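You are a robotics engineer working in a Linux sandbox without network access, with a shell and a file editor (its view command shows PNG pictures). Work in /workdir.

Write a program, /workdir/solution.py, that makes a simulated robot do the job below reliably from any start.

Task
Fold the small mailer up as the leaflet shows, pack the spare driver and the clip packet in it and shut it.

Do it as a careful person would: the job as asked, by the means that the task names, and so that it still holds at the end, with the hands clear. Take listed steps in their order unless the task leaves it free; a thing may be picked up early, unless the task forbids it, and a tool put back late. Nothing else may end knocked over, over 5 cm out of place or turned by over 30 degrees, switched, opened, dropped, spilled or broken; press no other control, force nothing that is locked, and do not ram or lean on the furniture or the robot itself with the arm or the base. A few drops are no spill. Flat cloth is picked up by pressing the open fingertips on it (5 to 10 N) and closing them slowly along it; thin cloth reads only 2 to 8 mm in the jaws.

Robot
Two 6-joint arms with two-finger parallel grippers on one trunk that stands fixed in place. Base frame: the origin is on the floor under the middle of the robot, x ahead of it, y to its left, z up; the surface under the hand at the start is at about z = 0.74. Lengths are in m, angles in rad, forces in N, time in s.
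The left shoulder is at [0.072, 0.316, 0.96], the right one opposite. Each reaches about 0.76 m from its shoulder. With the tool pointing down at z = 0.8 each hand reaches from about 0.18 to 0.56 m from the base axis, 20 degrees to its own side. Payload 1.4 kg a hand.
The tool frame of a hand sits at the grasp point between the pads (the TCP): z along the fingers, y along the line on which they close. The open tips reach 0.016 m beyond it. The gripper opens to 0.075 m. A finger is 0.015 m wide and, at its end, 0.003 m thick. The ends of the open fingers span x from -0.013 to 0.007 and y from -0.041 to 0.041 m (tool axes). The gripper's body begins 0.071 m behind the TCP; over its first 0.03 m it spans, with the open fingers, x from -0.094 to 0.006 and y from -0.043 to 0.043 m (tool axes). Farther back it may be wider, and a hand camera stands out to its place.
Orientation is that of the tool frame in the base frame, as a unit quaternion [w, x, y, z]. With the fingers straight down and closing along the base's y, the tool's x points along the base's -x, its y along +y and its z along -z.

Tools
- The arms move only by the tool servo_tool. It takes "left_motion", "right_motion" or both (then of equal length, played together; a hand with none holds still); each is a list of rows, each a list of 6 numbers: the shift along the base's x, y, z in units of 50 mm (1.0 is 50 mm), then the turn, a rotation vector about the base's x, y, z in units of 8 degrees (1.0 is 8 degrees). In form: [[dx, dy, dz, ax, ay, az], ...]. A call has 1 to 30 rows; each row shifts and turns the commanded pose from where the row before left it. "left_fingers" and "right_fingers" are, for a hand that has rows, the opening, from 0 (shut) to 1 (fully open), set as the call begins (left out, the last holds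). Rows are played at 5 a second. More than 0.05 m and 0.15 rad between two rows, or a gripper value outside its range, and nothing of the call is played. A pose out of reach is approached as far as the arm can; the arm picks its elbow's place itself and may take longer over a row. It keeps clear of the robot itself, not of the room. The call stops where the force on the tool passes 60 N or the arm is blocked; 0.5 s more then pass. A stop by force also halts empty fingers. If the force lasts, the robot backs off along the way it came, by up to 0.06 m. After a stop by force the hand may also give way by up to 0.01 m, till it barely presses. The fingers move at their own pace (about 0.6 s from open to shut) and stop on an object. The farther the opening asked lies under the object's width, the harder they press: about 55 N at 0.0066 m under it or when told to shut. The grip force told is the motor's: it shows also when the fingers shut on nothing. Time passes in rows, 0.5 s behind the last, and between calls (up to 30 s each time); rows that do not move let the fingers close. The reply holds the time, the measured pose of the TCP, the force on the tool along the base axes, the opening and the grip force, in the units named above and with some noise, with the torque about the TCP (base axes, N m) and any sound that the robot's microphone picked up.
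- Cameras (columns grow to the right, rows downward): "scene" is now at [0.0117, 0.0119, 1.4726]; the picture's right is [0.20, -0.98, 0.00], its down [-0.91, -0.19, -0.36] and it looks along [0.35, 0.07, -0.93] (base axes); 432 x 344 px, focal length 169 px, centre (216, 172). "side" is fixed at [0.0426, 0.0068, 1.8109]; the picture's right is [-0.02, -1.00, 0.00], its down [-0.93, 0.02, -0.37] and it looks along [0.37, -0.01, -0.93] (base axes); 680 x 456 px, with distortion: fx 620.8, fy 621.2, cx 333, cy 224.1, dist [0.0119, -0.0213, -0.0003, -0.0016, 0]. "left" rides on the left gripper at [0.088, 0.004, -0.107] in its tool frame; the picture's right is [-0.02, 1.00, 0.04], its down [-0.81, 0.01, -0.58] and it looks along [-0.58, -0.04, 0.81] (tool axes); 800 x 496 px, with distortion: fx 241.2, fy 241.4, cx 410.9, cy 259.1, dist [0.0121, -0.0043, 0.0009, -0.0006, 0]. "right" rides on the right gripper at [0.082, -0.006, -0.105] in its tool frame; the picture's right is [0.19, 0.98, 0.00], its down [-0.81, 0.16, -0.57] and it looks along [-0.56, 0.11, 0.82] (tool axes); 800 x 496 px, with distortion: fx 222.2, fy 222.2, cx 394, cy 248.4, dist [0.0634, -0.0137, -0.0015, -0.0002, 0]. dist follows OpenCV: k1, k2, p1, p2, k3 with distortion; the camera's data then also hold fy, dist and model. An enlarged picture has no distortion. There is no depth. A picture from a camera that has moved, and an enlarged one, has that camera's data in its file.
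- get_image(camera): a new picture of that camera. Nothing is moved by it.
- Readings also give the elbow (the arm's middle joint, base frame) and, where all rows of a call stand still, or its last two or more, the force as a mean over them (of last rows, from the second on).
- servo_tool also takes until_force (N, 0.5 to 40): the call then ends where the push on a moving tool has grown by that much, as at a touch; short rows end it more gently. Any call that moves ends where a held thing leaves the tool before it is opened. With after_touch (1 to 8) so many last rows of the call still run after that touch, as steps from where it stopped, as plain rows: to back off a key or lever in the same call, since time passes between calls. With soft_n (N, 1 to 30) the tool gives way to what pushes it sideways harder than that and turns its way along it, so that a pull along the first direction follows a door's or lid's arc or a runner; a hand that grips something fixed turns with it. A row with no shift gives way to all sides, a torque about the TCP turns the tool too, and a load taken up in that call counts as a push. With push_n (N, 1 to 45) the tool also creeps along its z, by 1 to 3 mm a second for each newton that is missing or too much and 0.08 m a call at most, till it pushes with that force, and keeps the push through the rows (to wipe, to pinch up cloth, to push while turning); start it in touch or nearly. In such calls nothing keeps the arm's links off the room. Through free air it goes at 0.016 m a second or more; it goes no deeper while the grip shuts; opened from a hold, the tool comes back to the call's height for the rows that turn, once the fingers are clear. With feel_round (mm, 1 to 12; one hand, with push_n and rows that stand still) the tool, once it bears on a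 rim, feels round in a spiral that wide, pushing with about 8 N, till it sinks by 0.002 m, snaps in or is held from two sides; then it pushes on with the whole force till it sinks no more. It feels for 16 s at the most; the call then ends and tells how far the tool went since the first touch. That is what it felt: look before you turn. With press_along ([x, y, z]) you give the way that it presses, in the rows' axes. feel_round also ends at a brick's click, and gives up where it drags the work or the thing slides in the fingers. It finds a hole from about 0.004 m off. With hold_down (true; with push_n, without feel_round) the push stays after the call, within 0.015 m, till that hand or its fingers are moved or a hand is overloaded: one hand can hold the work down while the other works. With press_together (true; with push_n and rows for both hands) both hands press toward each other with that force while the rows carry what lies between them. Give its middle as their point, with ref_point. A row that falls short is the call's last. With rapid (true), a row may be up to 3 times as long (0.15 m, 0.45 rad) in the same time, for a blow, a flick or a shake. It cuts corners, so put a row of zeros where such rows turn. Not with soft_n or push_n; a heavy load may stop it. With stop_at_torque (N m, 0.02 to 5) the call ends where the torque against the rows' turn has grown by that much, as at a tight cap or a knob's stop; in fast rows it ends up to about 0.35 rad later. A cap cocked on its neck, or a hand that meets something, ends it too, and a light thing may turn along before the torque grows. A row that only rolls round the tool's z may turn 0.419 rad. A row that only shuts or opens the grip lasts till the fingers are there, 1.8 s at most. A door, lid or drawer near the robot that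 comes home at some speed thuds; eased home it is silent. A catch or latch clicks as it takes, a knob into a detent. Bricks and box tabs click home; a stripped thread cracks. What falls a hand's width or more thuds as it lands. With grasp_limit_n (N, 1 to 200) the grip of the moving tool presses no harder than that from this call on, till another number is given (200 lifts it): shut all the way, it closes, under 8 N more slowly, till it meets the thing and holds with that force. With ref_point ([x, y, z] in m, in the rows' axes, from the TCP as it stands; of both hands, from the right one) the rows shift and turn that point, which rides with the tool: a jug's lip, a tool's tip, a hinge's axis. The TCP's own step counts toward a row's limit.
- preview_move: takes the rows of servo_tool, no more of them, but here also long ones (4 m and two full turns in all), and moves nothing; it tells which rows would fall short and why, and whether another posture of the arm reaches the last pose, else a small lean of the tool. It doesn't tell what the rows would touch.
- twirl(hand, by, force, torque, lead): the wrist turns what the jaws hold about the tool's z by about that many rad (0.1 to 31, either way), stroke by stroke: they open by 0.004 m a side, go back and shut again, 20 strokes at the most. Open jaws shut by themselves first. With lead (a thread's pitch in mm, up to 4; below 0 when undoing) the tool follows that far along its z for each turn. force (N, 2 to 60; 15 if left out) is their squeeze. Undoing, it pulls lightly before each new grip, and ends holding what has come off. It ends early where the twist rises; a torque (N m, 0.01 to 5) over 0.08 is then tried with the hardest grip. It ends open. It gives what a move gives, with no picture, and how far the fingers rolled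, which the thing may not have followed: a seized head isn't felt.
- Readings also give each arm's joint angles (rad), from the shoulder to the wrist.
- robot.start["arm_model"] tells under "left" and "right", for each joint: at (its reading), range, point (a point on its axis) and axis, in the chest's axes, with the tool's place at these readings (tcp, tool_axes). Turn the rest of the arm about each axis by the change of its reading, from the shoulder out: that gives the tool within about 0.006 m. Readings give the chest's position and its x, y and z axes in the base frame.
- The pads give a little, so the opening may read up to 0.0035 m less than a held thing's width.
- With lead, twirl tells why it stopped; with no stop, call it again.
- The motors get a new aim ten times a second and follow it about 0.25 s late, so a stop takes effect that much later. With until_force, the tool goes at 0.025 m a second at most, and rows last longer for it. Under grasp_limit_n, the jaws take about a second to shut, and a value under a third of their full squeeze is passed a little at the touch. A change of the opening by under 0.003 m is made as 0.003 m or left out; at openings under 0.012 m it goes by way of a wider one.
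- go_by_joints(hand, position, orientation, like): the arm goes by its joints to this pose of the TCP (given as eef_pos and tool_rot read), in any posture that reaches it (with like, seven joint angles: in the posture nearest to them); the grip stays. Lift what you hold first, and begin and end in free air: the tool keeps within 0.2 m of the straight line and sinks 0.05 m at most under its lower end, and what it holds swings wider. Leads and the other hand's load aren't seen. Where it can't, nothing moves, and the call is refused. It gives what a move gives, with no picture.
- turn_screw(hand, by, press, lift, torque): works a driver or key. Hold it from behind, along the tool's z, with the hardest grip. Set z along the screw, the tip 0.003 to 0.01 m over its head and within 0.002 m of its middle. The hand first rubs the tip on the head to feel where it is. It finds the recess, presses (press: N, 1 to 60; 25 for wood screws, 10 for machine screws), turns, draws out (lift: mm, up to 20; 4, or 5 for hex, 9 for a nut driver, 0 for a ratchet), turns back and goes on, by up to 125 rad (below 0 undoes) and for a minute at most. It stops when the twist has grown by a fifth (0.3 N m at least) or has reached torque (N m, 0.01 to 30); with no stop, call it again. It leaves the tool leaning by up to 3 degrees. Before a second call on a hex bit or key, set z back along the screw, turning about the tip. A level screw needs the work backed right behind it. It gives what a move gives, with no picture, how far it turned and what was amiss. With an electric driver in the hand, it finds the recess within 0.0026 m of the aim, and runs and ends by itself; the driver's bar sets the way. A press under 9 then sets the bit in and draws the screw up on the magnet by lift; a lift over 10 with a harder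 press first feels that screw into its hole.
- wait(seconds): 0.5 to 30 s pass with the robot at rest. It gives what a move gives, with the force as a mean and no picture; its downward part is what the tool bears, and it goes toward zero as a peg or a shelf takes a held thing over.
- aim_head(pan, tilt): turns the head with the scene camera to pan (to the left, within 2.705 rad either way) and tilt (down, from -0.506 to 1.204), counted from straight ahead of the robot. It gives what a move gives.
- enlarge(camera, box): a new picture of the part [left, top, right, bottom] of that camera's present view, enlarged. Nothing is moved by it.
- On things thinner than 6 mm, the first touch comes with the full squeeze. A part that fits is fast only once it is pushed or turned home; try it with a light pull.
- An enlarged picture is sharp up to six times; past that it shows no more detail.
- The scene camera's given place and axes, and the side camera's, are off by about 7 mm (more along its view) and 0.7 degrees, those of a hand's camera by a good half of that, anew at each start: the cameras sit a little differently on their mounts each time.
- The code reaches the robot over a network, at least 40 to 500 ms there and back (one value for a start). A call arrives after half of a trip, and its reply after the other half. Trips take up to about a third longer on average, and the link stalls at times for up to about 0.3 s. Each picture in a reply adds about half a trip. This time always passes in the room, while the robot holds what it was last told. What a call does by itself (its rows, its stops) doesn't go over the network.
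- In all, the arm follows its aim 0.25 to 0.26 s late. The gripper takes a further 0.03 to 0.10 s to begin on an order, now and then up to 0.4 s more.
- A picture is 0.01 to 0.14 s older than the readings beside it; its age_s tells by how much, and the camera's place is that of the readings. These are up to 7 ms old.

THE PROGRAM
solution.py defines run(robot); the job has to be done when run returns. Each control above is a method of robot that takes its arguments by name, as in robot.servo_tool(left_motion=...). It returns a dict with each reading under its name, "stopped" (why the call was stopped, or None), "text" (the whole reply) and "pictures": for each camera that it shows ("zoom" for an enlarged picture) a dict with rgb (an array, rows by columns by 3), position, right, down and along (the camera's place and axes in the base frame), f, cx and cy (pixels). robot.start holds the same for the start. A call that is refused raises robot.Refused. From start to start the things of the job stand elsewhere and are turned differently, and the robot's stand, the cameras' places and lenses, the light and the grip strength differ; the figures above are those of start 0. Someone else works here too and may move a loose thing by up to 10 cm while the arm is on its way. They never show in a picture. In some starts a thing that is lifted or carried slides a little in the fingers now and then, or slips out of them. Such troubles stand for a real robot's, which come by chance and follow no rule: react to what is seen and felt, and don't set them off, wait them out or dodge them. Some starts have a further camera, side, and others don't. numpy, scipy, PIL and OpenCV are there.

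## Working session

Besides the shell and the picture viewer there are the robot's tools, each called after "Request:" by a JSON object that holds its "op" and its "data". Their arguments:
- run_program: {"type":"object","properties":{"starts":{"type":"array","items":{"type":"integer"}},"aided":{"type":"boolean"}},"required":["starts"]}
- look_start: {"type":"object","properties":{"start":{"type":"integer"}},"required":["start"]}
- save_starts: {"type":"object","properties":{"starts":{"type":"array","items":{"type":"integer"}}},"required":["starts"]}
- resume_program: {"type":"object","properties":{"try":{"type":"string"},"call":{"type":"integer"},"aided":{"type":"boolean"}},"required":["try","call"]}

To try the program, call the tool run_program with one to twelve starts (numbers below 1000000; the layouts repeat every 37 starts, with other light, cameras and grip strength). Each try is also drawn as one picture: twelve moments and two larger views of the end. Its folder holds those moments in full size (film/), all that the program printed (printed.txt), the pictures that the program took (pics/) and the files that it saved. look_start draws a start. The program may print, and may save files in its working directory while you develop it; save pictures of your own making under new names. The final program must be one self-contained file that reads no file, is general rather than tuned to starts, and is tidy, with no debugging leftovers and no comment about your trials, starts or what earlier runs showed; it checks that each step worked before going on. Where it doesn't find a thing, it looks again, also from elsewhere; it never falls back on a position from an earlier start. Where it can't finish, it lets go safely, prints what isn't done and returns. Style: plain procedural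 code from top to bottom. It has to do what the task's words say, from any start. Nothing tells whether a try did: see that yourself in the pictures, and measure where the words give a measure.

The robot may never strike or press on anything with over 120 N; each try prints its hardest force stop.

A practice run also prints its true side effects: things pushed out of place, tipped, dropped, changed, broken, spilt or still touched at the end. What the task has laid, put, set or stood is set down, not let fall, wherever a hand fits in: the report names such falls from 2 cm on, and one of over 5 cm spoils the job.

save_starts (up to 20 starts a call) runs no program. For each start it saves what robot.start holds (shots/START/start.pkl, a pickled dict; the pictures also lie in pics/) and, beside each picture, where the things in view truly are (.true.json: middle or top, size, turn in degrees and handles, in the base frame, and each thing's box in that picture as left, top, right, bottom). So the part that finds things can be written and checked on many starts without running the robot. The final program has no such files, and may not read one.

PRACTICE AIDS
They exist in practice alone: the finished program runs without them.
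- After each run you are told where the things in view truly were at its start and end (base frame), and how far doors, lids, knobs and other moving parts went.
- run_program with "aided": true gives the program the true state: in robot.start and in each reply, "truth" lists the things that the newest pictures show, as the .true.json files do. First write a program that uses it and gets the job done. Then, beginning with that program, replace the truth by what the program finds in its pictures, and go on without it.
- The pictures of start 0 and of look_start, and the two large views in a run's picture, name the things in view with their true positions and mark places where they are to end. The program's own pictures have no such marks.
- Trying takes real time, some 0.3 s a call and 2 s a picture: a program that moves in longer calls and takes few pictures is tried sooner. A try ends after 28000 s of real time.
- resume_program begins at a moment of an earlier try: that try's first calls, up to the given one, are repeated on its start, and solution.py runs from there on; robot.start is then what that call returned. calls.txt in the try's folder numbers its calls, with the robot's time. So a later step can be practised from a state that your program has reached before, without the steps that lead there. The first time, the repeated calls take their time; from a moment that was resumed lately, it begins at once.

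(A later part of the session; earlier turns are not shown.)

```bash
cd /workdir && ls dev runs | head -100 && wc -l dev/*.py
```

```text
dev:
dry.py
e1.py
e2.py
e3.py
e4.py
e5.py
e6.py
e7.py
e8.py
e9.py
ecal.py
f1.py
g1.py
g2.py
g3.py
geo.py
k1.py
k1_4.pkl
k2.py
kin.py
l.sh
last.sh
lay.py
lib0.py
mail.py
mk.sh
mont.py
rect.py
st.py
st.sh
st16.py
st6.py
tips.py
util.py
vis0.py

runs:
003_start0
004_start6
005_start6
006_start6
007_start6
008_start6
009_start6
010_start6
011_start16
012_start16
013_start16
014_start16
015_start16
016_start16
017_start16
018_start16
019_start6
020_start16
021_start6
022_start6
023_start6
024_start6
025_start6
026_start6
027_start6
   22 dev/dry.py
   21 dev/e1.py
   13 dev/e2.py
   25 dev/e3.py
   19 dev/e4.py
   31 dev/e5.py
   21 dev/e6.py
   25 dev/e7.py
   21 dev/e8.py
   18 dev/e9.py
   34 dev/ecal.py
   20 dev/f1.py
   15 dev/g1.py
    7 dev/g2.py
   12 dev/g3.py
   14 dev/geo.py
   17 dev/k1.py
   34 dev/k2.py
  159 dev/kin.py
   12 dev/lay.py
   70 dev/lib0.py
   35 dev/mail.py
   14 dev/mont.py
   27 dev/rect.py
    1 dev/st.py
    1 dev/st16.py
    1 dev/st6.py
   27 dev/tips.py
   17 dev/util.py
   66 dev/vis0.py
  799 total
```

```bash
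cd /workdir && cat dev/lib0.py dev/kin.py
```

```text
import numpy as np, cv2, pickle, time
from scipy.spatial.transform import Rotation as Rot
np.set_printoptions(precision=4,suppress=True,linewidth=200)
S={}
LOG=[]
def log(*a):
    with open('log.txt','a') as f: print(*a,file=f)
def pose(p,R):
    T=np.eye(4); T[:3,:3]=R; T[:3,3]=p; return T
def rot(v): return Rot.from_rotvec(np.array(v,float)).as_matrix()
def rvec(R): return Rot.from_matrix(R).as_rotvec()
def read(r,h):
    q=r[h+'_tool_rot']; return pose(r[h+'_eef_pos'],Rot.from_quat([q[1],q[2],q[3],q[0]]).as_matrix())
def init(robot):
    S['robot']=robot; S['r']=robot.start; S['n']=0
    S['cmd']={h:read(robot.start,h) for h in ('left','right')}
    LOG.append(('start',{},strip(robot.start),None))
def strip(r):
    d={k:v for k,v in r.items() if k!='pictures'}
    d['pictures']={c:{k:v for k,v in p.items() if k!='rgb'} for c,p in r.get('pictures',{}).items()}
    return d
def call(name,**k):
    r=getattr(S['robot'],name)(**k); S['n']+=1
    if 'left_eef_pos' in r: S['r']=r
    LOG.append((name,k,strip(r),{h:S['cmd'][h].copy() for h in S['cmd']}))
    if r.get('stopped'): log('STOP',S['n'],r['stopped'])
    S['last']=r
    for l in r['text'].split('\n'):
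        if name not in('enlarge','preview_move') and not l.startswith(('left_','right_','chest','head','clock','taken','left joints allow','right joints allow')): log('TEXT',S['n'],l[:160])
    return r
def save(): pickle.dump(LOG,open('log.pkl','wb'))
def rows_to(A,B,n):
    d=np.r_[(B[:3,3]-A[:3,3])/0.05,rvec(B[:3,:3]@A[:3,:3].T)/np.radians(8)]/n
    return [d.tolist()]*n
def move(paths,step=0.03,astep=0.12,rest=0,**kw):
    paths={h:(p if isinstance(p,list) else [p]) for h,p in paths.items()}
    rows={h:[] for h in paths}
    for i in range(max(len(p) for p in paths.values())):
        tg={h:p[min(i,len(p)-1)] for h,p in paths.items()}
        n=max(max(np.linalg.norm(tg[h][:3,3]-S['cmd'][h][:3,3])/step,np.linalg.norm(rvec(tg[h][:3,:3]@S['cmd'][h][:3,:3].T))/astep) for h in tg)
        n=max(1,int(np.ceil(n-1e-6)))
        for h in tg:
            rows[h]+=rows_to(S['cmd'][h],tg[h],n); S['cmd'][h]=tg[h].copy()
    for h in rows: rows[h]+=[[0]*6]*rest
    N=len(rows[h])
    for a in range(0,N,30):
        r=call('servo_tool',**{h+'_motion':rows[h][a:a+30] for h in rows},**kw)
        if r['stopped']: break
        if 'out of reach' in r['text']: raise SystemExit
    return r
DOWN=np.diag([-1.,1,-1])
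def tool(az,lean,roll=0):
    # fingers point toward azimuth az, leaning from straight down; roll 0: camera under/behind
    return rot([0,0,np.radians(az)])@rot([0,-np.radians(lean),0])@DOWN@rot([0,0,np.radians(roll)])
def truth(r=None):
    r=r or S.get('last') or S['r']
    return {t['name'].replace('small mailer ','').replace('small ',''):t for t in r['truth']}
def angles(r=None):
    return {k:t['now'] for k,t in truth(r).items() if 'now' in t and abs(t['now'])>0.5}
def boxT():
    m=truth()['mailer']; return pose(m['centre'],rot([0,0,np.radians(m['yaw'])]))
def project(c,P):
    d=np.atleast_2d(P)-c['position']; x=d@np.array(c['right'])/(d@np.array(c['along'])); y=d@np.array(c['down'])/(d@np.array(c['along']))
    return np.c_[c['cx']+c['f']*x,c['cy']+c.get('fy',c['f'])*y]
def zoom(cam,P,size,c=None):
    c=c or S.get(cam) or S['robot'].start['pictures'][cam]
    u,v=project(c,np.array(P))[0]; H,W=c['rgb'].shape[:2]
    w=size*c['f']/np.linalg.norm(np.array(P)-c['position'])/2; hh=w*H/W
    u=np.clip(u,w,W-w); v=np.clip(v,hh,H-hh)
    return call('enlarge',camera=cam,box=[int(u-w),int(v-hh),int(u+w),int(v+hh)])
SIDE={'left':1,'right':-1}
LIMITS=np.array([[-2.58,2.58],[-1.53,2.05],[0.33,3.05],[-1.53,1.53],[-1.53,1.53],[-2.05,2.05]])
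def rot(v):
    return cv2.Rodrigues(np.array(v,float))[0]
def rx(a): c,s=np.cos(a),np.sin(a); return np.array([[1,0,0],[0,c,-s],[0,s,c]])
def ry(a): c,s=np.cos(a),np.sin(a); return np.array([[c,0,s],[0,1,0],[-s,0,c]])
def rz(a): c,s=np.cos(a),np.sin(a); return np.array([[c,-s,0],[s,c,0],[0,0,1]])
def chain(h,q):
    p0=np.array([.06,.3*SIDE[h],.96]); R=rz(q[0]); n=R[:,1]
    p1=p0+.02*R[:,0]; p2=p1+.264*(R@ry(q[1]))[:,2]; p3=p2+.2523*(R@ry(q[1]+q[2]-.2402))[:,2]
    R=R@ry(q[1]+q[2]+q[3]); a4=R[:,0]; p4=p3+.074*R[:,2]
    R=R@rx(q[4])@rz(q[5])
    return pose(p4+R@[.044,0,.1662],R),np.array([p0,p1,p2,p3,p4,p4]),np.array([[0,0,1],n,n,n,a4,R[:,2]])
def joints(h,T):
    w=T[:3,3]-T[:3,:3]@[.044,0,.1662]-[.06,.3*SIDE[h],.96]
    q0=np.arctan2(w[1],w[0]); R=rz(-q0)@T[:3,:3]
    pitch=np.arctan2(R[0,2],R[2,2])%(2*np.pi); q4=-np.arcsin(np.clip(R[1,2],-1,1)); q5=np.arctan2(R[1,0],R[1,1])
    r=np.hypot(w[0],w[1])-.02-.074*np.sin(pitch); z=w[2]-.074*np.cos(pitch)
    e=np.arccos(np.clip((r*r+z*z-.264**2-.2523**2)/(2*.264*.2523),-1,1))
    q1=np.arctan2(r,z)-np.arctan2(.2523*np.sin(e),.264+.2523*np.cos(e))
    return np.array([q0,q1,e+.2402,pitch-q1-e-.2402,q4,q5])
def margin(h,T):
    q=joints(h,T); return min((q-LIMITS[:,0]).min(),(LIMITS[:,1]-q).min())
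def weight_torques(h,q):
    T,P,A=chain(h,q); g=P[4]+.04*A[5]
    C=np.array([(P[1]+P[2])/2,(P[2]+P[3])/2,(P[3]+P[4])/2,g,.7*g+.3*T[:3,3]]); W=9.8*np.array([1.3,1,.45,.4,.6])
    out=np.zeros(6)
    for j in range(1,6):
        m=W[j-1:]@(C[j-1:]-P[j]); out[j]=m[0]*A[j][1]-m[1]*A[j][0]
    return out
CAL_SD=np.r_[[.012]*3,[.035]*3,[.005]*3,[.007]*3,.001,.001,.003,.003,[.004]*3,[.006]*3]
CAL0=np.r_[np.zeros(12),.001,.0018,.0055,.0055,np.zeros(6)]
def true_of(h,T,y=None,pre=None):
    y=S['cal'][h] if y is None else y
    if pre is None:
        q=joints(h,T); pre=q,weight_torques(h,q),inv(chain(h,q)[0])@T
    q,g,rest=pre
    o=np.array([.06,.3*SIDE[h],.92]); R=rot(y[9:12])
    return pose(y[6:9]+o-R@o,R)@chain(h,q+y[:6]+np.r_[0,y[12:16],0]*g)[0]@rest
def cmd_of(h,T):
    C=T
    for _ in range(3): C=C@inv(true_of(h,C))@T
    return C
def where(h): return true_of(h,read(S['r'],h))
def hand(p,az,lean,roll=0,at=(0,0,0)):
    R=tool(az,lean,roll); return pose((np.array(p,float)-R@(np.array(at,float)+[0,0,17.5]))/1000,R)
def tip(h,at=(0,0,0)): return ap(inv(S['B'])@where(h),(np.array(at)+[0,0,17.5])/1000)*1000
KP=np.array([80,80,80,10,10,10.])
def aim(h,w):
    T,F,at=(w+((0,0,0),))[:3] if isinstance(w,tuple) else (w,None,None)
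    C=cmd_of(h,S['B']@T)
    if F is not None:
        q=joints(h,C); _,P,A=chain(h,q)
        C=chain(h,q+np.cross(A,ap(C,np.add(at,[0,0,16])/1000)-P)@(S['B'][:3,:3]@F)*(1/KP+np.r_[0,CAL0[12:16],0]))[0]
    return C
def resume(robot,st):
    init(robot); S['B']=np.array(st['B']); S['cal']={h:np.array(st['cal'][h]) for h in SIDE}; S['cmd']={h:np.array(st['cmd'][h]) for h in SIDE}
    S['side']=call('get_image',camera='side')['pictures']['side']
    S['scene']=call('get_image',camera='scene')['pictures']['scene']
def sind(a): return np.sin(np.radians(a))
def cosd(a): return np.cos(np.radians(a))
def go(paths,**kw):
    P={h:[aim(h,T) for T in (p if isinstance(p,list) else [p])] for h,p in paths.items()}
    G=S.setdefault('gap',{h:S['r'][h+'_finger_gap'] for h in SIDE})
    for h in P:
        if h+'_fingers' in kw: G[h]=kw[h+'_fingers']*.075
        m=[margin(h,T) for T in P[h]]
        if min(m)<.02: log('REACH',S['n']+1,h,np.argmin(m),round(min(m),2),joints(h,P[h][np.argmin(m)]).round(2))
        m=[body_gap(h,T,G[h]) for T in P[h]]
        if min(m)<.022: log('BODY',S['n']+1,h,np.argmin(m),round(min(m)*1000))
    Q={h:[aim(h,T[0] if isinstance(T,tuple) else T) for T in (p if isinstance(p,list) else [p])] for h,p in paths.items()}
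    N=S.setdefault('nom',{h:read(S['r'],h) if 'DRY' not in globals() else S['cmd'][h] for h in SIDE})
    m=[arm_gap(*[Q[h][min(i,len(Q[h])-1)] if h in Q else N[h] for h in SIDE],G['left'],G['right']) for i in range(max(map(len,Q.values())))]
    m2=[arm_gap(*[T if k==h else N[k] for k in SIDE],G['left'],G['right']) for h in P for T in P[h]]
    if min(m+m2)<.015: log('ARMS',S['n']+1,np.argmin(m),round(min(m)*1000),'cmd',np.argmin(m2),round(min(m2)*1000))
    for h in Q:
        N[h]=Q[h][-1]; z=[]
        for T in Q[h]:
            C,r=balls(h,true_of(h,T),G[h]); z.append((C[:,2]-r)[8:].min()-S['B'][2,3])
        if min(z)<0: log('TABLE',S['n']+1,h,np.argmin(z),round(min(z)*1000))
    return move(P,**kw)
def at(p,cam,lx=0,ly=0,off=(0,0,0)):
    R=rot(np.radians([-ly,lx,0]))@rz(np.radians(cam))@np.diag([1.,-1,-1])
    return pose((np.array(p,float)-R@np.add(off,[0,0,17.5]))/1000,R)
OTHER={'left':'right','right':'left'}
def mirror(w):
    if isinstance(w,list): return [mirror(v) for v in w]
    if isinstance(w,tuple): return (mirror(w[0]),np.multiply(w[1],[-1,1,1]))+tuple(np.multiply(v,[1,-1,1]) for v in w[2:])
    return np.diag([-1.,1,1,1])@w@np.diag([1.,-1,1,1])
def act(h,path=None,other=None,jaws=None,ojaws=None,**kw):
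    """poses are written for h = left and mirrored for the right hand"""
    P={k:p if h=='left' else mirror(p) for k,p in ((h,path),(OTHER[h],other)) if p is not None}
    if jaws is not None: kw[h+'_fingers']=jaws/75
    if ojaws is not None: kw[OTHER[h]+'_fingers']=ojaws/75
    return go(P,**kw)
TIPF=np.array([[.0055,-.001,.015],[.0055,.001,.015]])
def find_tips(c,M,gap):
    lum=cv2.GaussianBlur(c['rgb'].astype(np.float32).mean(2),(0,0),.7); out=[]
    for s in (-1,1):
        p=pix(c,ap(M,[[.005,s*(gap/2+.001),.015],[.0,s*(gap/2+.002),.0]])); d=p[0]-p[1]; d/=np.linalg.norm(d); e=np.array([d[1],-d[0]])
        k=c['f']/250
        a=np.arange(-30,22,.25)*k; b=np.arange(-24,24,.25)*k
        im=samp(lum,p[0]+a[:,None,None]*d+b[None,:,None]*e)
        lo=np.percentile(im[:60],8); hi=np.median(im[130:])
        if hi-lo<20 or im[170:].std()>12: return None
        n,lab=cv2.connectedComponents((im<(lo+hi)/2).astype(np.uint8))
        if not lab[0].any(): return None
        m=lab==np.bincount(lab[0][lab[0]>0]).argmax()
        i,j=np.nonzero(m); t=i>=i.max()-4
        out.append(p[0]+a[i.max()]*d+b[j[t]].mean()*e)
    return np.array(out)
def observe_flat(h):
    c=call('get_image',camera=h)['pictures'][h]; T=read(S['r'],h); X=inv(T)@camT(c)
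    M,(P,e,n),res=fit_flat(c,inv(where(h)@X@tw(S['cal'][h][16:]))@S['B'])
    f=lambda x: np.sum((pix(c,ap(tw(x)@M,P))-e)*n,1)
    Jm=np.array([(f(d*1e-5)-f(np.zeros(6)))/1e-5 for d in np.eye(6)]).T
    cov=inv(Jm.T@Jm)*1.0+np.diag([.0002]*3+[.0008]*3)**2
    q=joints(h,T); g=S['r'][h+'_finger_gap']
    o=dict(h=h,T=T,X=X,M=M,W=np.linalg.cholesky(inv(cov)).T,pre=(q,weight_torques(h,q),inv(chain(h,q)[0])@T),tips=find_tips(c,inv(X),g),gap=g,c={k:c[k] for k in ('f','fy','cx','cy','dist')})
    log('flat',h,len(P),res,None if o['tips'] is None else o['tips'].ravel())
    return o
def calibrate(obs):
    B0=S['B']
    tp={h:np.median([o['tips'] for o in obs if o['h']==h and o['tips'] is not None],0) for h in SIDE}
    def res(x):
        B=B0@tw([*x[:3],0,0,x[3]]); out=[x[:4]/[.02,.02,.01,.05]]
        for h,y in zip(SIDE,(x[4:26],x[26:])):
            out.append(y/CAL_SD); y=y+CAL0; K=tw(y[16:])
            for o in obs:
                if o['h']==h:
                    D=inv(true_of(h,o['T'],y,o['pre'])@o['X']@K)@B@inv(o['M'])
                    out.append(o['W']@np.r_[D[:3,3],D[2,1],D[0,2],D[1,0]]); k=o
            out.append((pix(k['c'],ap(inv(k['X']@K),TIPF+np.outer([-1,1],[0,k['gap']/2,0])))-tp[h]).ravel()/.4)
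        return np.concatenate(out)
    r=least_squares(res,np.zeros(48),x_scale=.01,max_nfev=6)
    S['B']=B0@tw([*r.x[:3],0,0,r.x[3]]); S['cal']={'left':r.x[4:26]+CAL0,'right':r.x[26:]+CAL0}
    log('cal cost',r.cost,len(r.fun),r.x[:4])
def state():
    return 'STATE='+repr({'B':S['B'].tolist(),'cal':{h:S['cal'][h].tolist() for h in SIDE},'cmd':{h:S['cmd'][h].tolist() for h in SIDE}})
def show(*hs):
    for h in hs:
        T=read(S['r'],h); C=S['cmd'][h]; m=truth(S['r'])['mailer'] if 'truth' in S['r'] else {'centre':0,'yaw':0,'tilt':0}
        log(S['n'],h[0],'tip',tip(h,S.get('at',{}).get(h,(0,0,0))).round(1),'F',(np.array(S['r'].get(h+'_mean force',S['r'][h+'_force']))@S['B'][:3,:3]).round(1),m['centre'],m['yaw'],m['tilt'],angles(S['r']) if 'truth' in S['r'] else '')
def snap(p=(0,0,30),size=.4,cam='side'): return zoom(cam,ap(S['B'],np.array(p)/1000),size)
def push(h):
    T=read(S['r'],h); q=joints(h,T); _,P,A=chain(h,q); w=1/np.array([.5,.5,.5,.06,.06,.06])
    return np.linalg.lstsq(np.cross(A,ap(T,[0,0,.016])-P)*w[:,None],KP*(joints(h,S['cmd'][h])-q)*w,rcond=None)[0]@S['B'][:3,:3]
def balls(h,T,gap=.075):
    q=joints(h,T); _,P,A=chain(h,q); g=gap/2
    L=[(0,s*(g+.001),.010,.006) for s in (-1,1)]+[(-.006,s*(g+.003),-.008,.011) for s in (-1,1)]+[(x,s*(g+.007),-.03,.012) for s in (-1,1) for x in (-.005,-.028)]+[(x,s*(g+.01),-.055,.016) for s in (-1,1) for x in (-.01,-.035,-.06)]
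    L+=[(x,y,-.085,.024) for x in (-.015,-.044,-.073) for y in (-.038,0,.038)]+[(-.044,0,z,.032) for z in (-.11,-.135,-.166)]+[(.02,0,-.11,.016),(.05,0,-.115,.016),(.085,0,-.115,.018)]
    L=np.array(L)
    return np.r_[ap(T,L[:,:3]),[P[3],(P[3]+P[4])/2]+[P[3]+(P[2]-P[3])*t for t in (.2,.4,.6,.8,1)]],np.r_[L[:,3],.04,.035,[.035]*4,.045]
def body_gap(h,T,gap=.075):
    C,r=balls(h,T,gap)
    return (np.hypot(np.maximum(C[:,0]-.15,0),np.maximum(C[:,2]-.85,0))-r).min()
def arm_gap(Tl,Tr,gl=.075,gr=.075):
    (A,a),(B,b)=balls('left',Tl,gl),balls('right',Tr,gr)
    return (np.linalg.norm(A[:,None]-B,axis=2)-a[:,None]-b).min()
```

```bash
cd /workdir && cat dev/mail.py dev/st.py dev/f1.py dev/mk.sh dev/st.sh dev/l.sh dev/last.sh
```

```text
# panel: parent, hinge point (flat, mm), direction away from the hinge
PANELS={'front':('floor',(0,-51.5),(0,-1)),'back':('floor',(0,51.5),(0,1)),'lid':('back',(0,109.4),(0,1)),'tuck':('lid',(0,209),(0,1))}
for n,s in (('L',-1),('R',1)):
    PANELS.update({'fear'+n:('front',(84.8*s,-81),(s,0)),'bear'+n:('back',(84.8*s,81),(s,0)),'outer'+n:('floor',(88.3*s,0),(s,0)),'top'+n:('outer'+n,(146.4*s,0),(s,0)),'inner'+n:('top'+n,(153*s,0),(s,0)),'wing'+n:('lid',(77*s,157.5),(s,0))})
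TN={'front wall':'front','back wall':'back','lid':'lid','tuck flap':'tuck'}
for n,w in (('L','left'),('R','right')):
    TN.update({w+' front ear':'fear'+n,w+' back ear':'bear'+n,w+' outer wall':'outer'+n,w+' wall top':'top'+n,w+' inner wall':'inner'+n,w+' lid wing':'wing'+n})
def panel(name,A):
    if name=='floor': return np.eye(4)
    parent,p,d=PANELS[name]; R=rot(np.radians(A.get(name,0))*np.array([d[1],-d[0],0])); p=np.array([*p,0])
    return panel(parent,A)@pose(p-R@p,R)
def tang():
    S.setdefault('A',{}).update({TN[k]:t['now'] for k,t in truth().items() if 'now' in t}); return S['A']
def truebox():
    t=truth(); A=tang(); B=boxT(); P=[(0,0)]; Q=[t['mailer']['centre'][:2]]
    for k,v in t.items():
        if 'pivot' in v and all(p=='floor' or any(TN.get(j)==p for j in t) for p in [PANELS[TN[k]][0]]) and TN[k][:4] not in('wing','tuck'):
            P.append(ap(panel(TN[k],A),[*PANELS[TN[k]][1],0])[:2]/1000); Q.append(v['pivot'][:2])
    P=np.array(P)@[1,1j]; Q=np.array(Q)@[1,1j]
    z=np.sum((Q-Q.mean())*np.conj(P-P.mean()))+.003*(B[0,0]+1j*B[1,0]); z/=abs(z); c=Q.mean()-z*P.mean()
    return pose([c.real,c.imag,S.setdefault('tz',B[2,3])],rz(np.angle(z)))
def retruth():
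    B=S['G']@truebox(); D=inv(S['B'])@B; S['B']=B
    if np.abs(D[:2,3]).max()>.001 or abs(D[1,0])>.01: log('moved',(D[:2,3]*1000).round(1),round(np.degrees(D[1,0]),1))
def state():
    return 'STATE='+repr({'A':S.get('A',{}),'tz':float(S['tz']),'gap':S['gap'],'G':S['G'].tolist(),'B':S['B'].tolist(),'cal':{h:S['cal'][h].tolist() for h in SIDE},'cmd':{h:S['cmd'][h].tolist() for h in SIDE},'n':S['n']})
def resume(robot,st):
    init(robot); S.update(st); S['G']=np.array(st['G']); S['B']=np.array(st['B']); S['cal']={h:np.array(st['cal'][h]) for h in SIDE}; S['cmd']={h:np.array(st['cmd'][h]) for h in SIDE}
    S['scene']=call('get_image',camera='scene')['pictures']['scene']
def mark(name): log('MARK',name,S['n'],state())
def show(*hs):
    old=dict(S.get('shown',{})); A=tang(); S['shown']=dict(A); D=inv(S['B'])@S['G']@truebox()
    log(S['n'],*[f"{h[0]} {tip(h,S.get('at',{}).get(h,(0,0,0))).round(1)} F{(np.array(S['r'].get(h+'_mean force',S['r'][h+'_force']))@S['B'][:3,:3]).round(1)} g{S['r'][h+'_finger_gap']*1000:.1f}" for h in hs],
        'box',(D[:2,3]*1000).round(),round(np.degrees(D[1,0]),1),truth()['mailer']['tilt'] or '',' '.join(f'{k}={v}' for k,v in A.items() if abs(v-old.get(k,0))>.6))
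def snap(p=(0,0,30),size=.4,cam='scene'): return zoom(cam,ap(S['B'],np.array(p)/1000),size)
STATE={'A': {'innerR': -0.0, 'topR': 0.1, 'fearL': 0.0, 'innerL': -0.0, 'outerR': -0.0, 'fearR': 0.0, 'topL': 0.1, 'outerL': -0.0, 'bearR': 0.0, 'front': 0.0, 'wingR': 0.0, 'bearL': 0.0, 'back': 0.0}, 'tz': 0.746, 'gap': {'left': 0.075, 'right': 0.075}, 'G': [[0.9999722975289767, 0.007443398055982989, 0.0, 0.00022359644868741313], [-0.007443398055982983, 0.9999722975289767, 0.0, 0.0016045666952191667], [0.0, 0.0, 1.0, 0.0015102243692943773], [0.0, 0.0, 0.0, 1.0]], 'B': [[-0.04665047914133162, 0.9989112737355026, 0.0, 0.42414738686596803], [-0.9989112737355026, -0.046650479141331615, 0.0, -0.0012881635645051348], [0.0, 0.0, 1.0, 0.7475102243692944], [0.0, 0.0, 0.0, 1.0]], 'cal': {'left': [-0.014125213874009323, -0.015105839471377764, 0.005806569493144746, -0.0431678564200567, -0.038694935821477185, 0.005308082024560663, -0.006680827704989392, -0.001855080603412085, 0.0012276002211642754, 0.00591501886501223, -0.005701818827919735, -0.0048063471844498745, 0.0009506376573112615, 0.0006336995957118112, 0.006007248090805573, 0.006485151171319478, -0.0010968597888064316, 0.001228861456753932, 0.000529367772125486, 0.004393676193181146, -0.003184800968306111, -0.0019296200639438718], 'right': [-0.008307612740230582, -0.01880217048701831, 0.01282088283639586, 0.021007437317116386, -0.019342799896601377, -0.03129571372998475, 0.006667465818000209, 0.0019520149673644257, -0.0016051584326205522, -0.007469936450847416, -0.00387296230815269, -0.002827297329828537, 0.00038998640711571217, 0.0012536849810146663, 0.005239496028043144, 0.0059126320846992955, -0.003904482066652898, -0.0005677476368604089, 9.825489659549864e-05, 0.003826930028502124, 4.191108337659196e-05, 6.560870813977985e-05]}, 'cmd':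 {'left': [[-1.0, 0.0, 0.0, 0.32], [0.0, 1.0, 0.0, 0.35], [0.0, 0.0, -1.0, 0.95], [0.0, 0.0, 0.0, 1.0]], 'right': [[-1.0, 0.0, 0.0, 0.32], [0.0, 1.0, 0.0, -0.35], [0.0, 0.0, -1.0, 0.95], [0.0, 0.0, 0.0, 1.0]]}, 'n': 60}
def run(robot):
    resume(robot,STATE)
    H=lambda z:at([30,0,z],285,18,0,(-6,0,0))
    go({'right':H(60),'left':at([-140,-75,50],270,-10,0)},right_fingers=0,left_fingers=0)
    go({'right':[H(4),H(2)]+[(H(2),[-F/10,0,-F]) for F in (5,10,22)]},step=.015); show('right')
    for y,l,g,N in ((-76,15,24,5),(76,5,0,5)):
        off=(0,g/2 if g else -3,0); S['at']={'left':off}; log('--',l,g)
        f=lambda x,z: at([x,y,z],270,-l,0,off)
        go({'left':[f(-145,60),f(-136,10)]},left_fingers=g/75)
        go({'left':[f(-135,0),(f(-135,-1),[0,0,-3])]},step=.01)
        go({'left':(f(-132,-1.5),[N,0,-3])},step=.01); show('left')
        up=.5
        def arc(a,r=47): return (f(-84.8-r*cosd(a),r*sind(a)-1),[N*cosd(a)+up*sind(a),0,-N*sind(a)+up*cosd(a)])
        for a in (0,4,8,12,16,20,25,30,36,42,50):
            go({'left':arc(a)},step=.003); show('left')
            if tip('left',off)[0]>-84.8-47*cosd(a)+12 and 'DRY' not in globals(): break
        call('wait',seconds=2); show('left')
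        go({'left':[f(-128,33),f(-150,45)]},step=.02); show('left'); retruth()
    call('get_image',camera='left');call('get_image',camera='scene');call('wait',seconds=.5); show()
    mark('f1')
cd /workdir; cat dev/{lib0,vis0,kin,mail,st}.py dev/$1.py > solution.py; python3 dev/dry.py
cd /workdir; d=$(ls -d runs/$1* | tail -1); grep "^MARK $2" $d/log.txt | tail -1 | tee >(cut -c1-30 >&2) | sed 's/^.*STATE=/STATE=/; s/np.float64//g' > dev/st.py; echo $d
cd /workdir; d=$(ls -d runs/* | tail -1); sed 's/STATE=.*//; s/box \[ *-\?0\. *-\?0\.\] -\?0\.[0-4] *//; s/  */ /g' $d/log.txt | cut -c1-200
cd /workdir; d=$(ls -d runs/* | tail -1); bash dev/l.sh; rm -f v/a.png; python3 dev/mont.py v/a.png ${2:-2} ${3:-500} $(ls -v $d/pics/*.png | tail -${1:-4})
```

```bash
cd /workdir && cat dev/vis0.py dev/ecal.py dev/e8.py dev/e9.py dev/dry.py; ls runs/027_start6 runs/027_start6/*/ | head -50
```

```text
import numpy as np, cv2
from scipy.optimize import least_squares
from scipy.ndimage import map_coordinates
HALF=[(0,-98.3),(5.5,-99.8),(9.6,-103.9),(11.1,-109.4),(84.8,-109.4),(85,-107.2),(106.8,-105.8),(132.1,-91.2),(132.1,-58.8),(128,-54.8),(84.8,-54.8),(84.8,-51.5),(88.2,-51.5),(94,-52.9),(146.3,-52.9),(146.3,-48.7),(208.7,-45.6),(208.7,-10.2),(211.9,-7.8),(211.9,7.8),(208.7,10.2),(208.7,45.6),(146.3,48.7),(146.3,52.9),(94,52.9),(88.2,51.5),(84.8,51.5),(84.8,54.8),(128,54.8),(132.1,58.8),(132.1,91.2),(106.8,105.8),(85,107.2),(84.8,109.4),(77,109.4),(77,112.3),(85.5,113.6),(92.6,116.7),(101.4,122.8),(110,131.5),(120,144.6),(125.9,154.4),(125.9,184.7),(77,202.6),(77,209),(72.4,209),(72.4,238.5),(71,246.5),(66.2,254),(58.7,259.1),(50.7,260.7)]
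OUT=np.array(HALF+[(-x,y) for x,y in HALF[:0:-1]])/1000
def outline_samples(step=0.004):
    P=[];N=[]
    loops=[OUT]+[np.array([(c-2.35,-10.9),(c-2.35,10.9),(c+2.35,10.9),(c+2.35,-10.9)])/1000 for c in (-81.6,81.6)]
    for O in loops:
        for a,b in zip(O,np.roll(O,-1,0)):
            l=np.linalg.norm(b-a)
            if l<0.005 or abs(a[0]+b[0])>0.42: continue
            n=max(1,int(l/step)); t=(np.arange(n)+.5)/n
            P+=list(a+np.outer(t,b-a)); N+=[((b-a)[1]/l,-(b-a)[0]/l)]*n
    P=np.array(P);N=np.array(N)
    return np.c_[P,np.full(len(P),.0015)],np.c_[N,np.zeros(len(P))]
OP,ON=outline_samples()
def camT(c):
    R=np.c_[c['right'],c['down'],c['along']]; u,_,vt=np.linalg.svd(R)
    return pose(c['position'],u@vt)
def pix(c,Q):
    z=np.maximum(Q[:,2],1e-3); x=Q[:,0]/z; y=Q[:,1]/z
    if c.get('dist') is not None:
        k1,k2,p1,p2,k3=c['dist']; r=np.minimum(x*x+y*y,4.5); g=1+r*(k1+r*(k2+r*k3))
        x,y=x*g+2*p1*x*y+p2*(r+2*x*x),y*g+p1*(r+2*y*y)+2*p2*x*y
    return np.c_[c['cx']-.5+c['f']*x,c['cy']-.5+c.get('fy',c['f'])*y]
def ap(T,P): return np.asarray(P)@T[:3,:3].T+T[:3,3]
def tw(x): return pose(x[:3],rot(x[3:6]))
inv=np.linalg.inv
def samp(im,uv): return map_coordinates(im,[uv[...,1],uv[...,0]],order=1,mode='nearest')
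def flat_edges(c,M,reach):
    if 'feat' not in c:
        a=c['rgb'].astype(np.float32); c['feat']=cv2.GaussianBlur(a[...,0]-a[...,2],(0,0),0.8); c['lum']=cv2.GaussianBlur(a.mean(2),(0,0),1)
        lvl=np.median(c['lum'][c['feat']>np.percentile(c['feat'],97)*.7])
        dark=cv2.morphologyEx((c['lum']<.6*lvl).astype(np.uint8),cv2.MORPH_OPEN,np.ones((7,7),np.uint8))
        c['occ']=cv2.dilate(dark,np.ones((9,9),np.uint8)).astype(np.float32)
    Q=ap(M,OP); uv=pix(c,Q); t=pix(c,ap(M,OP+1e-4*np.cross([0,0,1],ON)))-uv
    n=np.c_[t[:,1],-t[:,0]]; n/=np.linalg.norm(n,axis=1)[:,None]+1e-12
    o=np.sum(n*(pix(c,ap(M,OP+1e-3*ON))-uv),1); n*=np.sign(o)[:,None]
    H,W=c['feat'].shape
    narrow=(np.abs(OP[:,0])<.131)&(np.abs(OP[:,1])<.056)
    ok=(Q[:,2]>.02)&(uv[:,0]>4)&(uv[:,0]<W-5)&(uv[:,1]>4)&(uv[:,1]<H-5)&(np.hypot(Q[:,0],Q[:,1])<1.9*Q[:,2])&(~narrow|((np.abs(o)>1.5)&(reach<6)))
    s=np.arange(-reach,reach+.01,.5); G=uv[:,None]+s[None,:,None]*n[:,None]
    g=samp(c['feat'],G-n[:,None])-samp(c['feat'],G+n[:,None])
    k=np.clip(g.argmax(1),1,len(s)-2); i=np.arange(len(k))
    a,b,d=g[i,k-1],g[i,k],g[i,k+1]
    off=s[k]+.5*np.clip(.5*(a-d)/np.minimum(a-2*b+d,-1e-6),-1,1)
    e=uv+off[:,None]*n
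    ok&=(b>12)&(samp(c['occ'],e)<.1)
    return OP[ok],e[ok],n[ok]
def fit_flat(c,M,reaches=(30,20,12,6,3,2.5)):
    for reach in reaches:
        P,e,n=flat_edges(c,M,reach)
        f=lambda x: np.sum((pix(c,ap(tw(x)@M,P))-e)*n,1)
        r=least_squares(lambda x:np.r_[f(x),x[:3]/.01*(reach/3),x[3:]/.1],np.zeros(6),loss='cauchy',f_scale=max(.4,reach/6),x_scale=.01)
        M=tw(r.x)@M
    res=np.sum((pix(c,ap(M,P))-e)*n,1)
    return M,(P,e,n),np.median(np.abs(res))
def fk(m,q):
    T=np.eye(4)
    for a,p,d in zip(m['axis'],m['point'],np.array(q)-m['at']):
        a=np.array(a,float)
        if not a.any(): continue
        R=rot(a/np.linalg.norm(a)*d); T=T@pose(p-R@np.array(p),R)
    u,_,vt=np.linalg.svd(np.array(m['tool_axes']).T)
    return pose([0,0,.96],np.eye(3))@T@pose(m['tcp'],u@vt)
def drag(goal):
    Z=pose([0,0,S['tz']],np.eye(3))
    for k in range(6):
        B=truebox(); D=inv(goal)@B; a=-np.arctan2(D[1,0],D[0,0]); d=goal[:3,3]-B[:3,3]
        log('drag',d,np.degrees(a))
        if np.linalg.norm(d)<.006 and abs(a)<.04: break
        a=np.clip(a,-1,1); S['B']=Z
        def spot(h,t,z): return hand(1000*np.r_[(B[:3,3]+t*d+rz(a*(t-.5))@[0,.11*SIDE[h],0])[:2],0]+[0,0,z],-30*SIDE[h],12,0)
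        def way(h,t):
            v=spot(h,t+.01,0)[:3,3]-spot(h,t,0)[:3,3]; return v/np.linalg.norm(v)
        go({h:[spot(h,0,50),spot(h,0,10)] for h in SIDE},left_fingers=0,right_fingers=0)
        go({h:[spot(h,0,0),(spot(h,0,0),[0,0,-5])] for h in SIDE},step=.01); z={h:tip(h)[2] for h in SIDE}; log(z,S['r']['left_force'],S['r']['right_force'])
        go({h:[(spot(h,t,z[h]),way(h,t)*2.5+[0,0,-5]) for t in np.linspace(0,1,7)]+[(spot(h,1,z[h]),[0,0,-5])] for h in SIDE},step=.012); log(S['r']['left_force'],S['r']['right_force'])
        go({h:[spot(h,1,z[h]),spot(h,1,50)] for h in SIDE},step=.015)
def run(robot):
    init(robot); S['cal']={h:CAL0.copy() for h in SIDE}
    home={h:pose([.32,.35*s,.95],tool(0,0)) for h,s in SIDE.items()}
    move(home)
    call('aim_head',pan=0,tilt=1.0); S['scene']=call('get_image',camera='scene')['pictures']['scene']
    truebox(); drag(pose([.42,0,S['tz']],rz(-np.pi/2)))
    move(home,left_fingers=1,right_fingers=1); S['gap']={h:.075 for h in SIDE}
    B=S['B']=truebox()
    obs=[]
    for h,s in SIDE.items():
        for p,az,lean,roll in [([-60,-30,90],60,10,0),([-70,-10,50],60,0,70),([-40,20,60],55,45,80),([-50,20,60],10,35,0),([-50,30,60],95,35,0),([-40,40,60],35,50,-80),([-70,-10,50],60,0,-70)]:
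            go({h:hand([s*p[0],p[1],p[2]],90+s*(az-90),lean,s*roll)},rest=1)
            if 'DRY' not in globals(): obs.append(observe_flat(h))
        move({h:home[h]})
    if 'DRY' in globals(): return
    calibrate(obs); S['G']=S['B']@inv(B)
    call('get_image',camera='scene')
    call('wait',seconds=.5)
    mark('cal')
    save()
def retruth():
    S['B']=boxT()@S['dB']
def run(robot):
    resume(robot,STATE); S['gap']={'left':0,'right':0}
    S['dB']=inv(pose([0.461, 0.066, 0.735],rz(np.radians(-69))))@S['B']
    S['B']=pose([0.466, 0.07, 0.735],rz(np.radians(-73)))@S['dB']
    H=lambda z:hand([20,35,z],170,42,0,(6,0,0))
    f=lambda y,z,l=33,az=75: hand([-30,y,z],az,l,90)
    go({'right':[hand([35,15,20],185,28,0,(6,0,0)),H(20)],'left':[hand([-72,-98,15],75,40,90),f(-98,15,40)]})
    go({'right':[H(4),H(2)]+[(H(2),[0,0,-F]) for F in (5,10,15,20,25)]},rest=2,step=.015); show('right')
    def arc(a,k,r=44):
        l=np.interp(a,[60,150],[45,20]); F=k*4*np.array([0,sind(a),cosd(a)])
        return f(-51.5-r*cosd(a)-4*sind(a),r*sind(a)-4*cosd(a),l,np.interp(a,[60,150],[75,30])),F
    S['a']=30
    for a in (100,40,120,45,140,55,160,60,180,65):
        go({'left':[arc(b,1. if a>S['a'] else 0) for b in np.linspace(S['a'],a,1+int(abs(a-S['a'])/8))[1:]]},step=.012,rest=2); S['a']=a; show('left')
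    call('wait',seconds=5); show('left')
    call('get_image',camera='left'); call('get_image',camera='right'); snap(cam='scene')
    call('wait',seconds=.5)
    log(S['n'],state())
    save()
def retruth():
    S['B']=boxT()@S['dB']
def run(robot):
    resume(robot,STATE); S['gap']={'left':0,'right':0}
    S['dB']=inv(pose([0.461, 0.066, 0.735],rz(np.radians(-69))))@S['B']
    S['B']=pose([0.466, 0.07, 0.735],rz(np.radians(-73)))@S['dB']
    H=lambda z:hand([20,35,z],170,42,0,(6,0,0))
    f=lambda y,z,l=33,az=75: hand([-30,y,z],az,l,90)
    go({'right':[hand([35,15,20],185,28,0,(6,0,0)),H(20)],'left':[hand([-72,-98,15],75,40,90),f(-98,15,40)]})
    go({'right':[H(4),H(2)]+[(H(2),[0,0,-F]) for F in (5,10,15,20,25)]},rest=2,step=.015); show('right')
    def arc(a,k,r=44):
        l=np.interp(a,[60,150],[45,20]); F=k*4*np.array([0,sind(a),cosd(a)])
        return f(-51.5-r*cosd(a)-4*sind(a),r*sind(a)-4*cosd(a),l,np.interp(a,[60,150],[75,30])),F
    S['a']=30
    for a,w in ((115,0),(40,0),(115,0),(40,0),(115,0),(40,0),(115,5),(40,0),(115,30),(40,10),(115,30),(115,30),(40,0),(132,10),(50,0)):
        if a!=S['a']: go({'left':[arc(b,1. if a>S['a'] else 0) for b in np.linspace(S['a'],a,1+int(abs(a-S['a'])/8))[1:]]},step=.012,rest=2); S['a']=a; show('left')
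        if w: call('wait',seconds=w); log('waited',w); show('left')
    save()
import sys,os,pickle,glob,numpy as np
os.chdir('/tmp')
g={}; exec(open('/workdir/solution.py').read(),g)
st=pickle.load(open('/workdir/shots/16/start.pkl','rb'))
from scipy.spatial.transform import Rotation as Rot
class Fake:
    Refused=Exception
    def __init__(s): s.start=dict(st); s.start.update(s.tr()); s.gap={'left':0,'right':0}
    def tr(s):
        B=np.linalg.inv(g['STATE']['G'])@g['STATE']['B'] if 'G' in g['STATE'] else g['pose']([.42,0,.745],g['rz'](-np.pi/2))
        return {'truth':[{'name':'small mailer','centre':B[:3,3].tolist(),'yaw':np.degrees(np.arctan2(B[1,0],B[0,0])),'tilt':0}]}
    def __getattr__(s,n):
        def f(**k):
            r=dict(st); r.update(s.tr()); r['text']='clock'; r['stopped']=None; r['pictures']=dict(st['pictures'],zoom=st['pictures']['scene'])
            for h in ('left','right'):
                if h+'_fingers' in k: s.gap[h]=k[h+'_fingers']*.075
                T=g['S']['cmd'][h]; r[h+'_eef_pos']=T[:3,3]; r[h+'_tool_rot']=np.roll(Rot.from_matrix(T[:3,:3]).as_quat(),1); r[h+'_mean force']=[0,0,0]; r[h+'_finger_gap']=s.gap[h]
            return r
        return f
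g['log']=lambda *a: print(*a) if str(a[0]) in('REACH','BODY','ARMS','TABLE','HIT') else None
g['DRY']=True
g['run'](Fake()); print('calls',g['S']['n'])
runs/027_start6:
calls.txt
film
film.png
log.txt
pics
printed.txt
solution.py

runs/027_start6/film/:
00_103s.png
01_104s.png
02_104s.png
03_111s.png
04_117s.png
05_123s.png
06_123s.png
07_130s.png
08_139s.png
09_141s.png
10_141s.png
11_142s.png

runs/027_start6/pics/:
078_scene.json
078_scene.png
110_left.json
110_left.png
111_scene.json
111_scene.png
```

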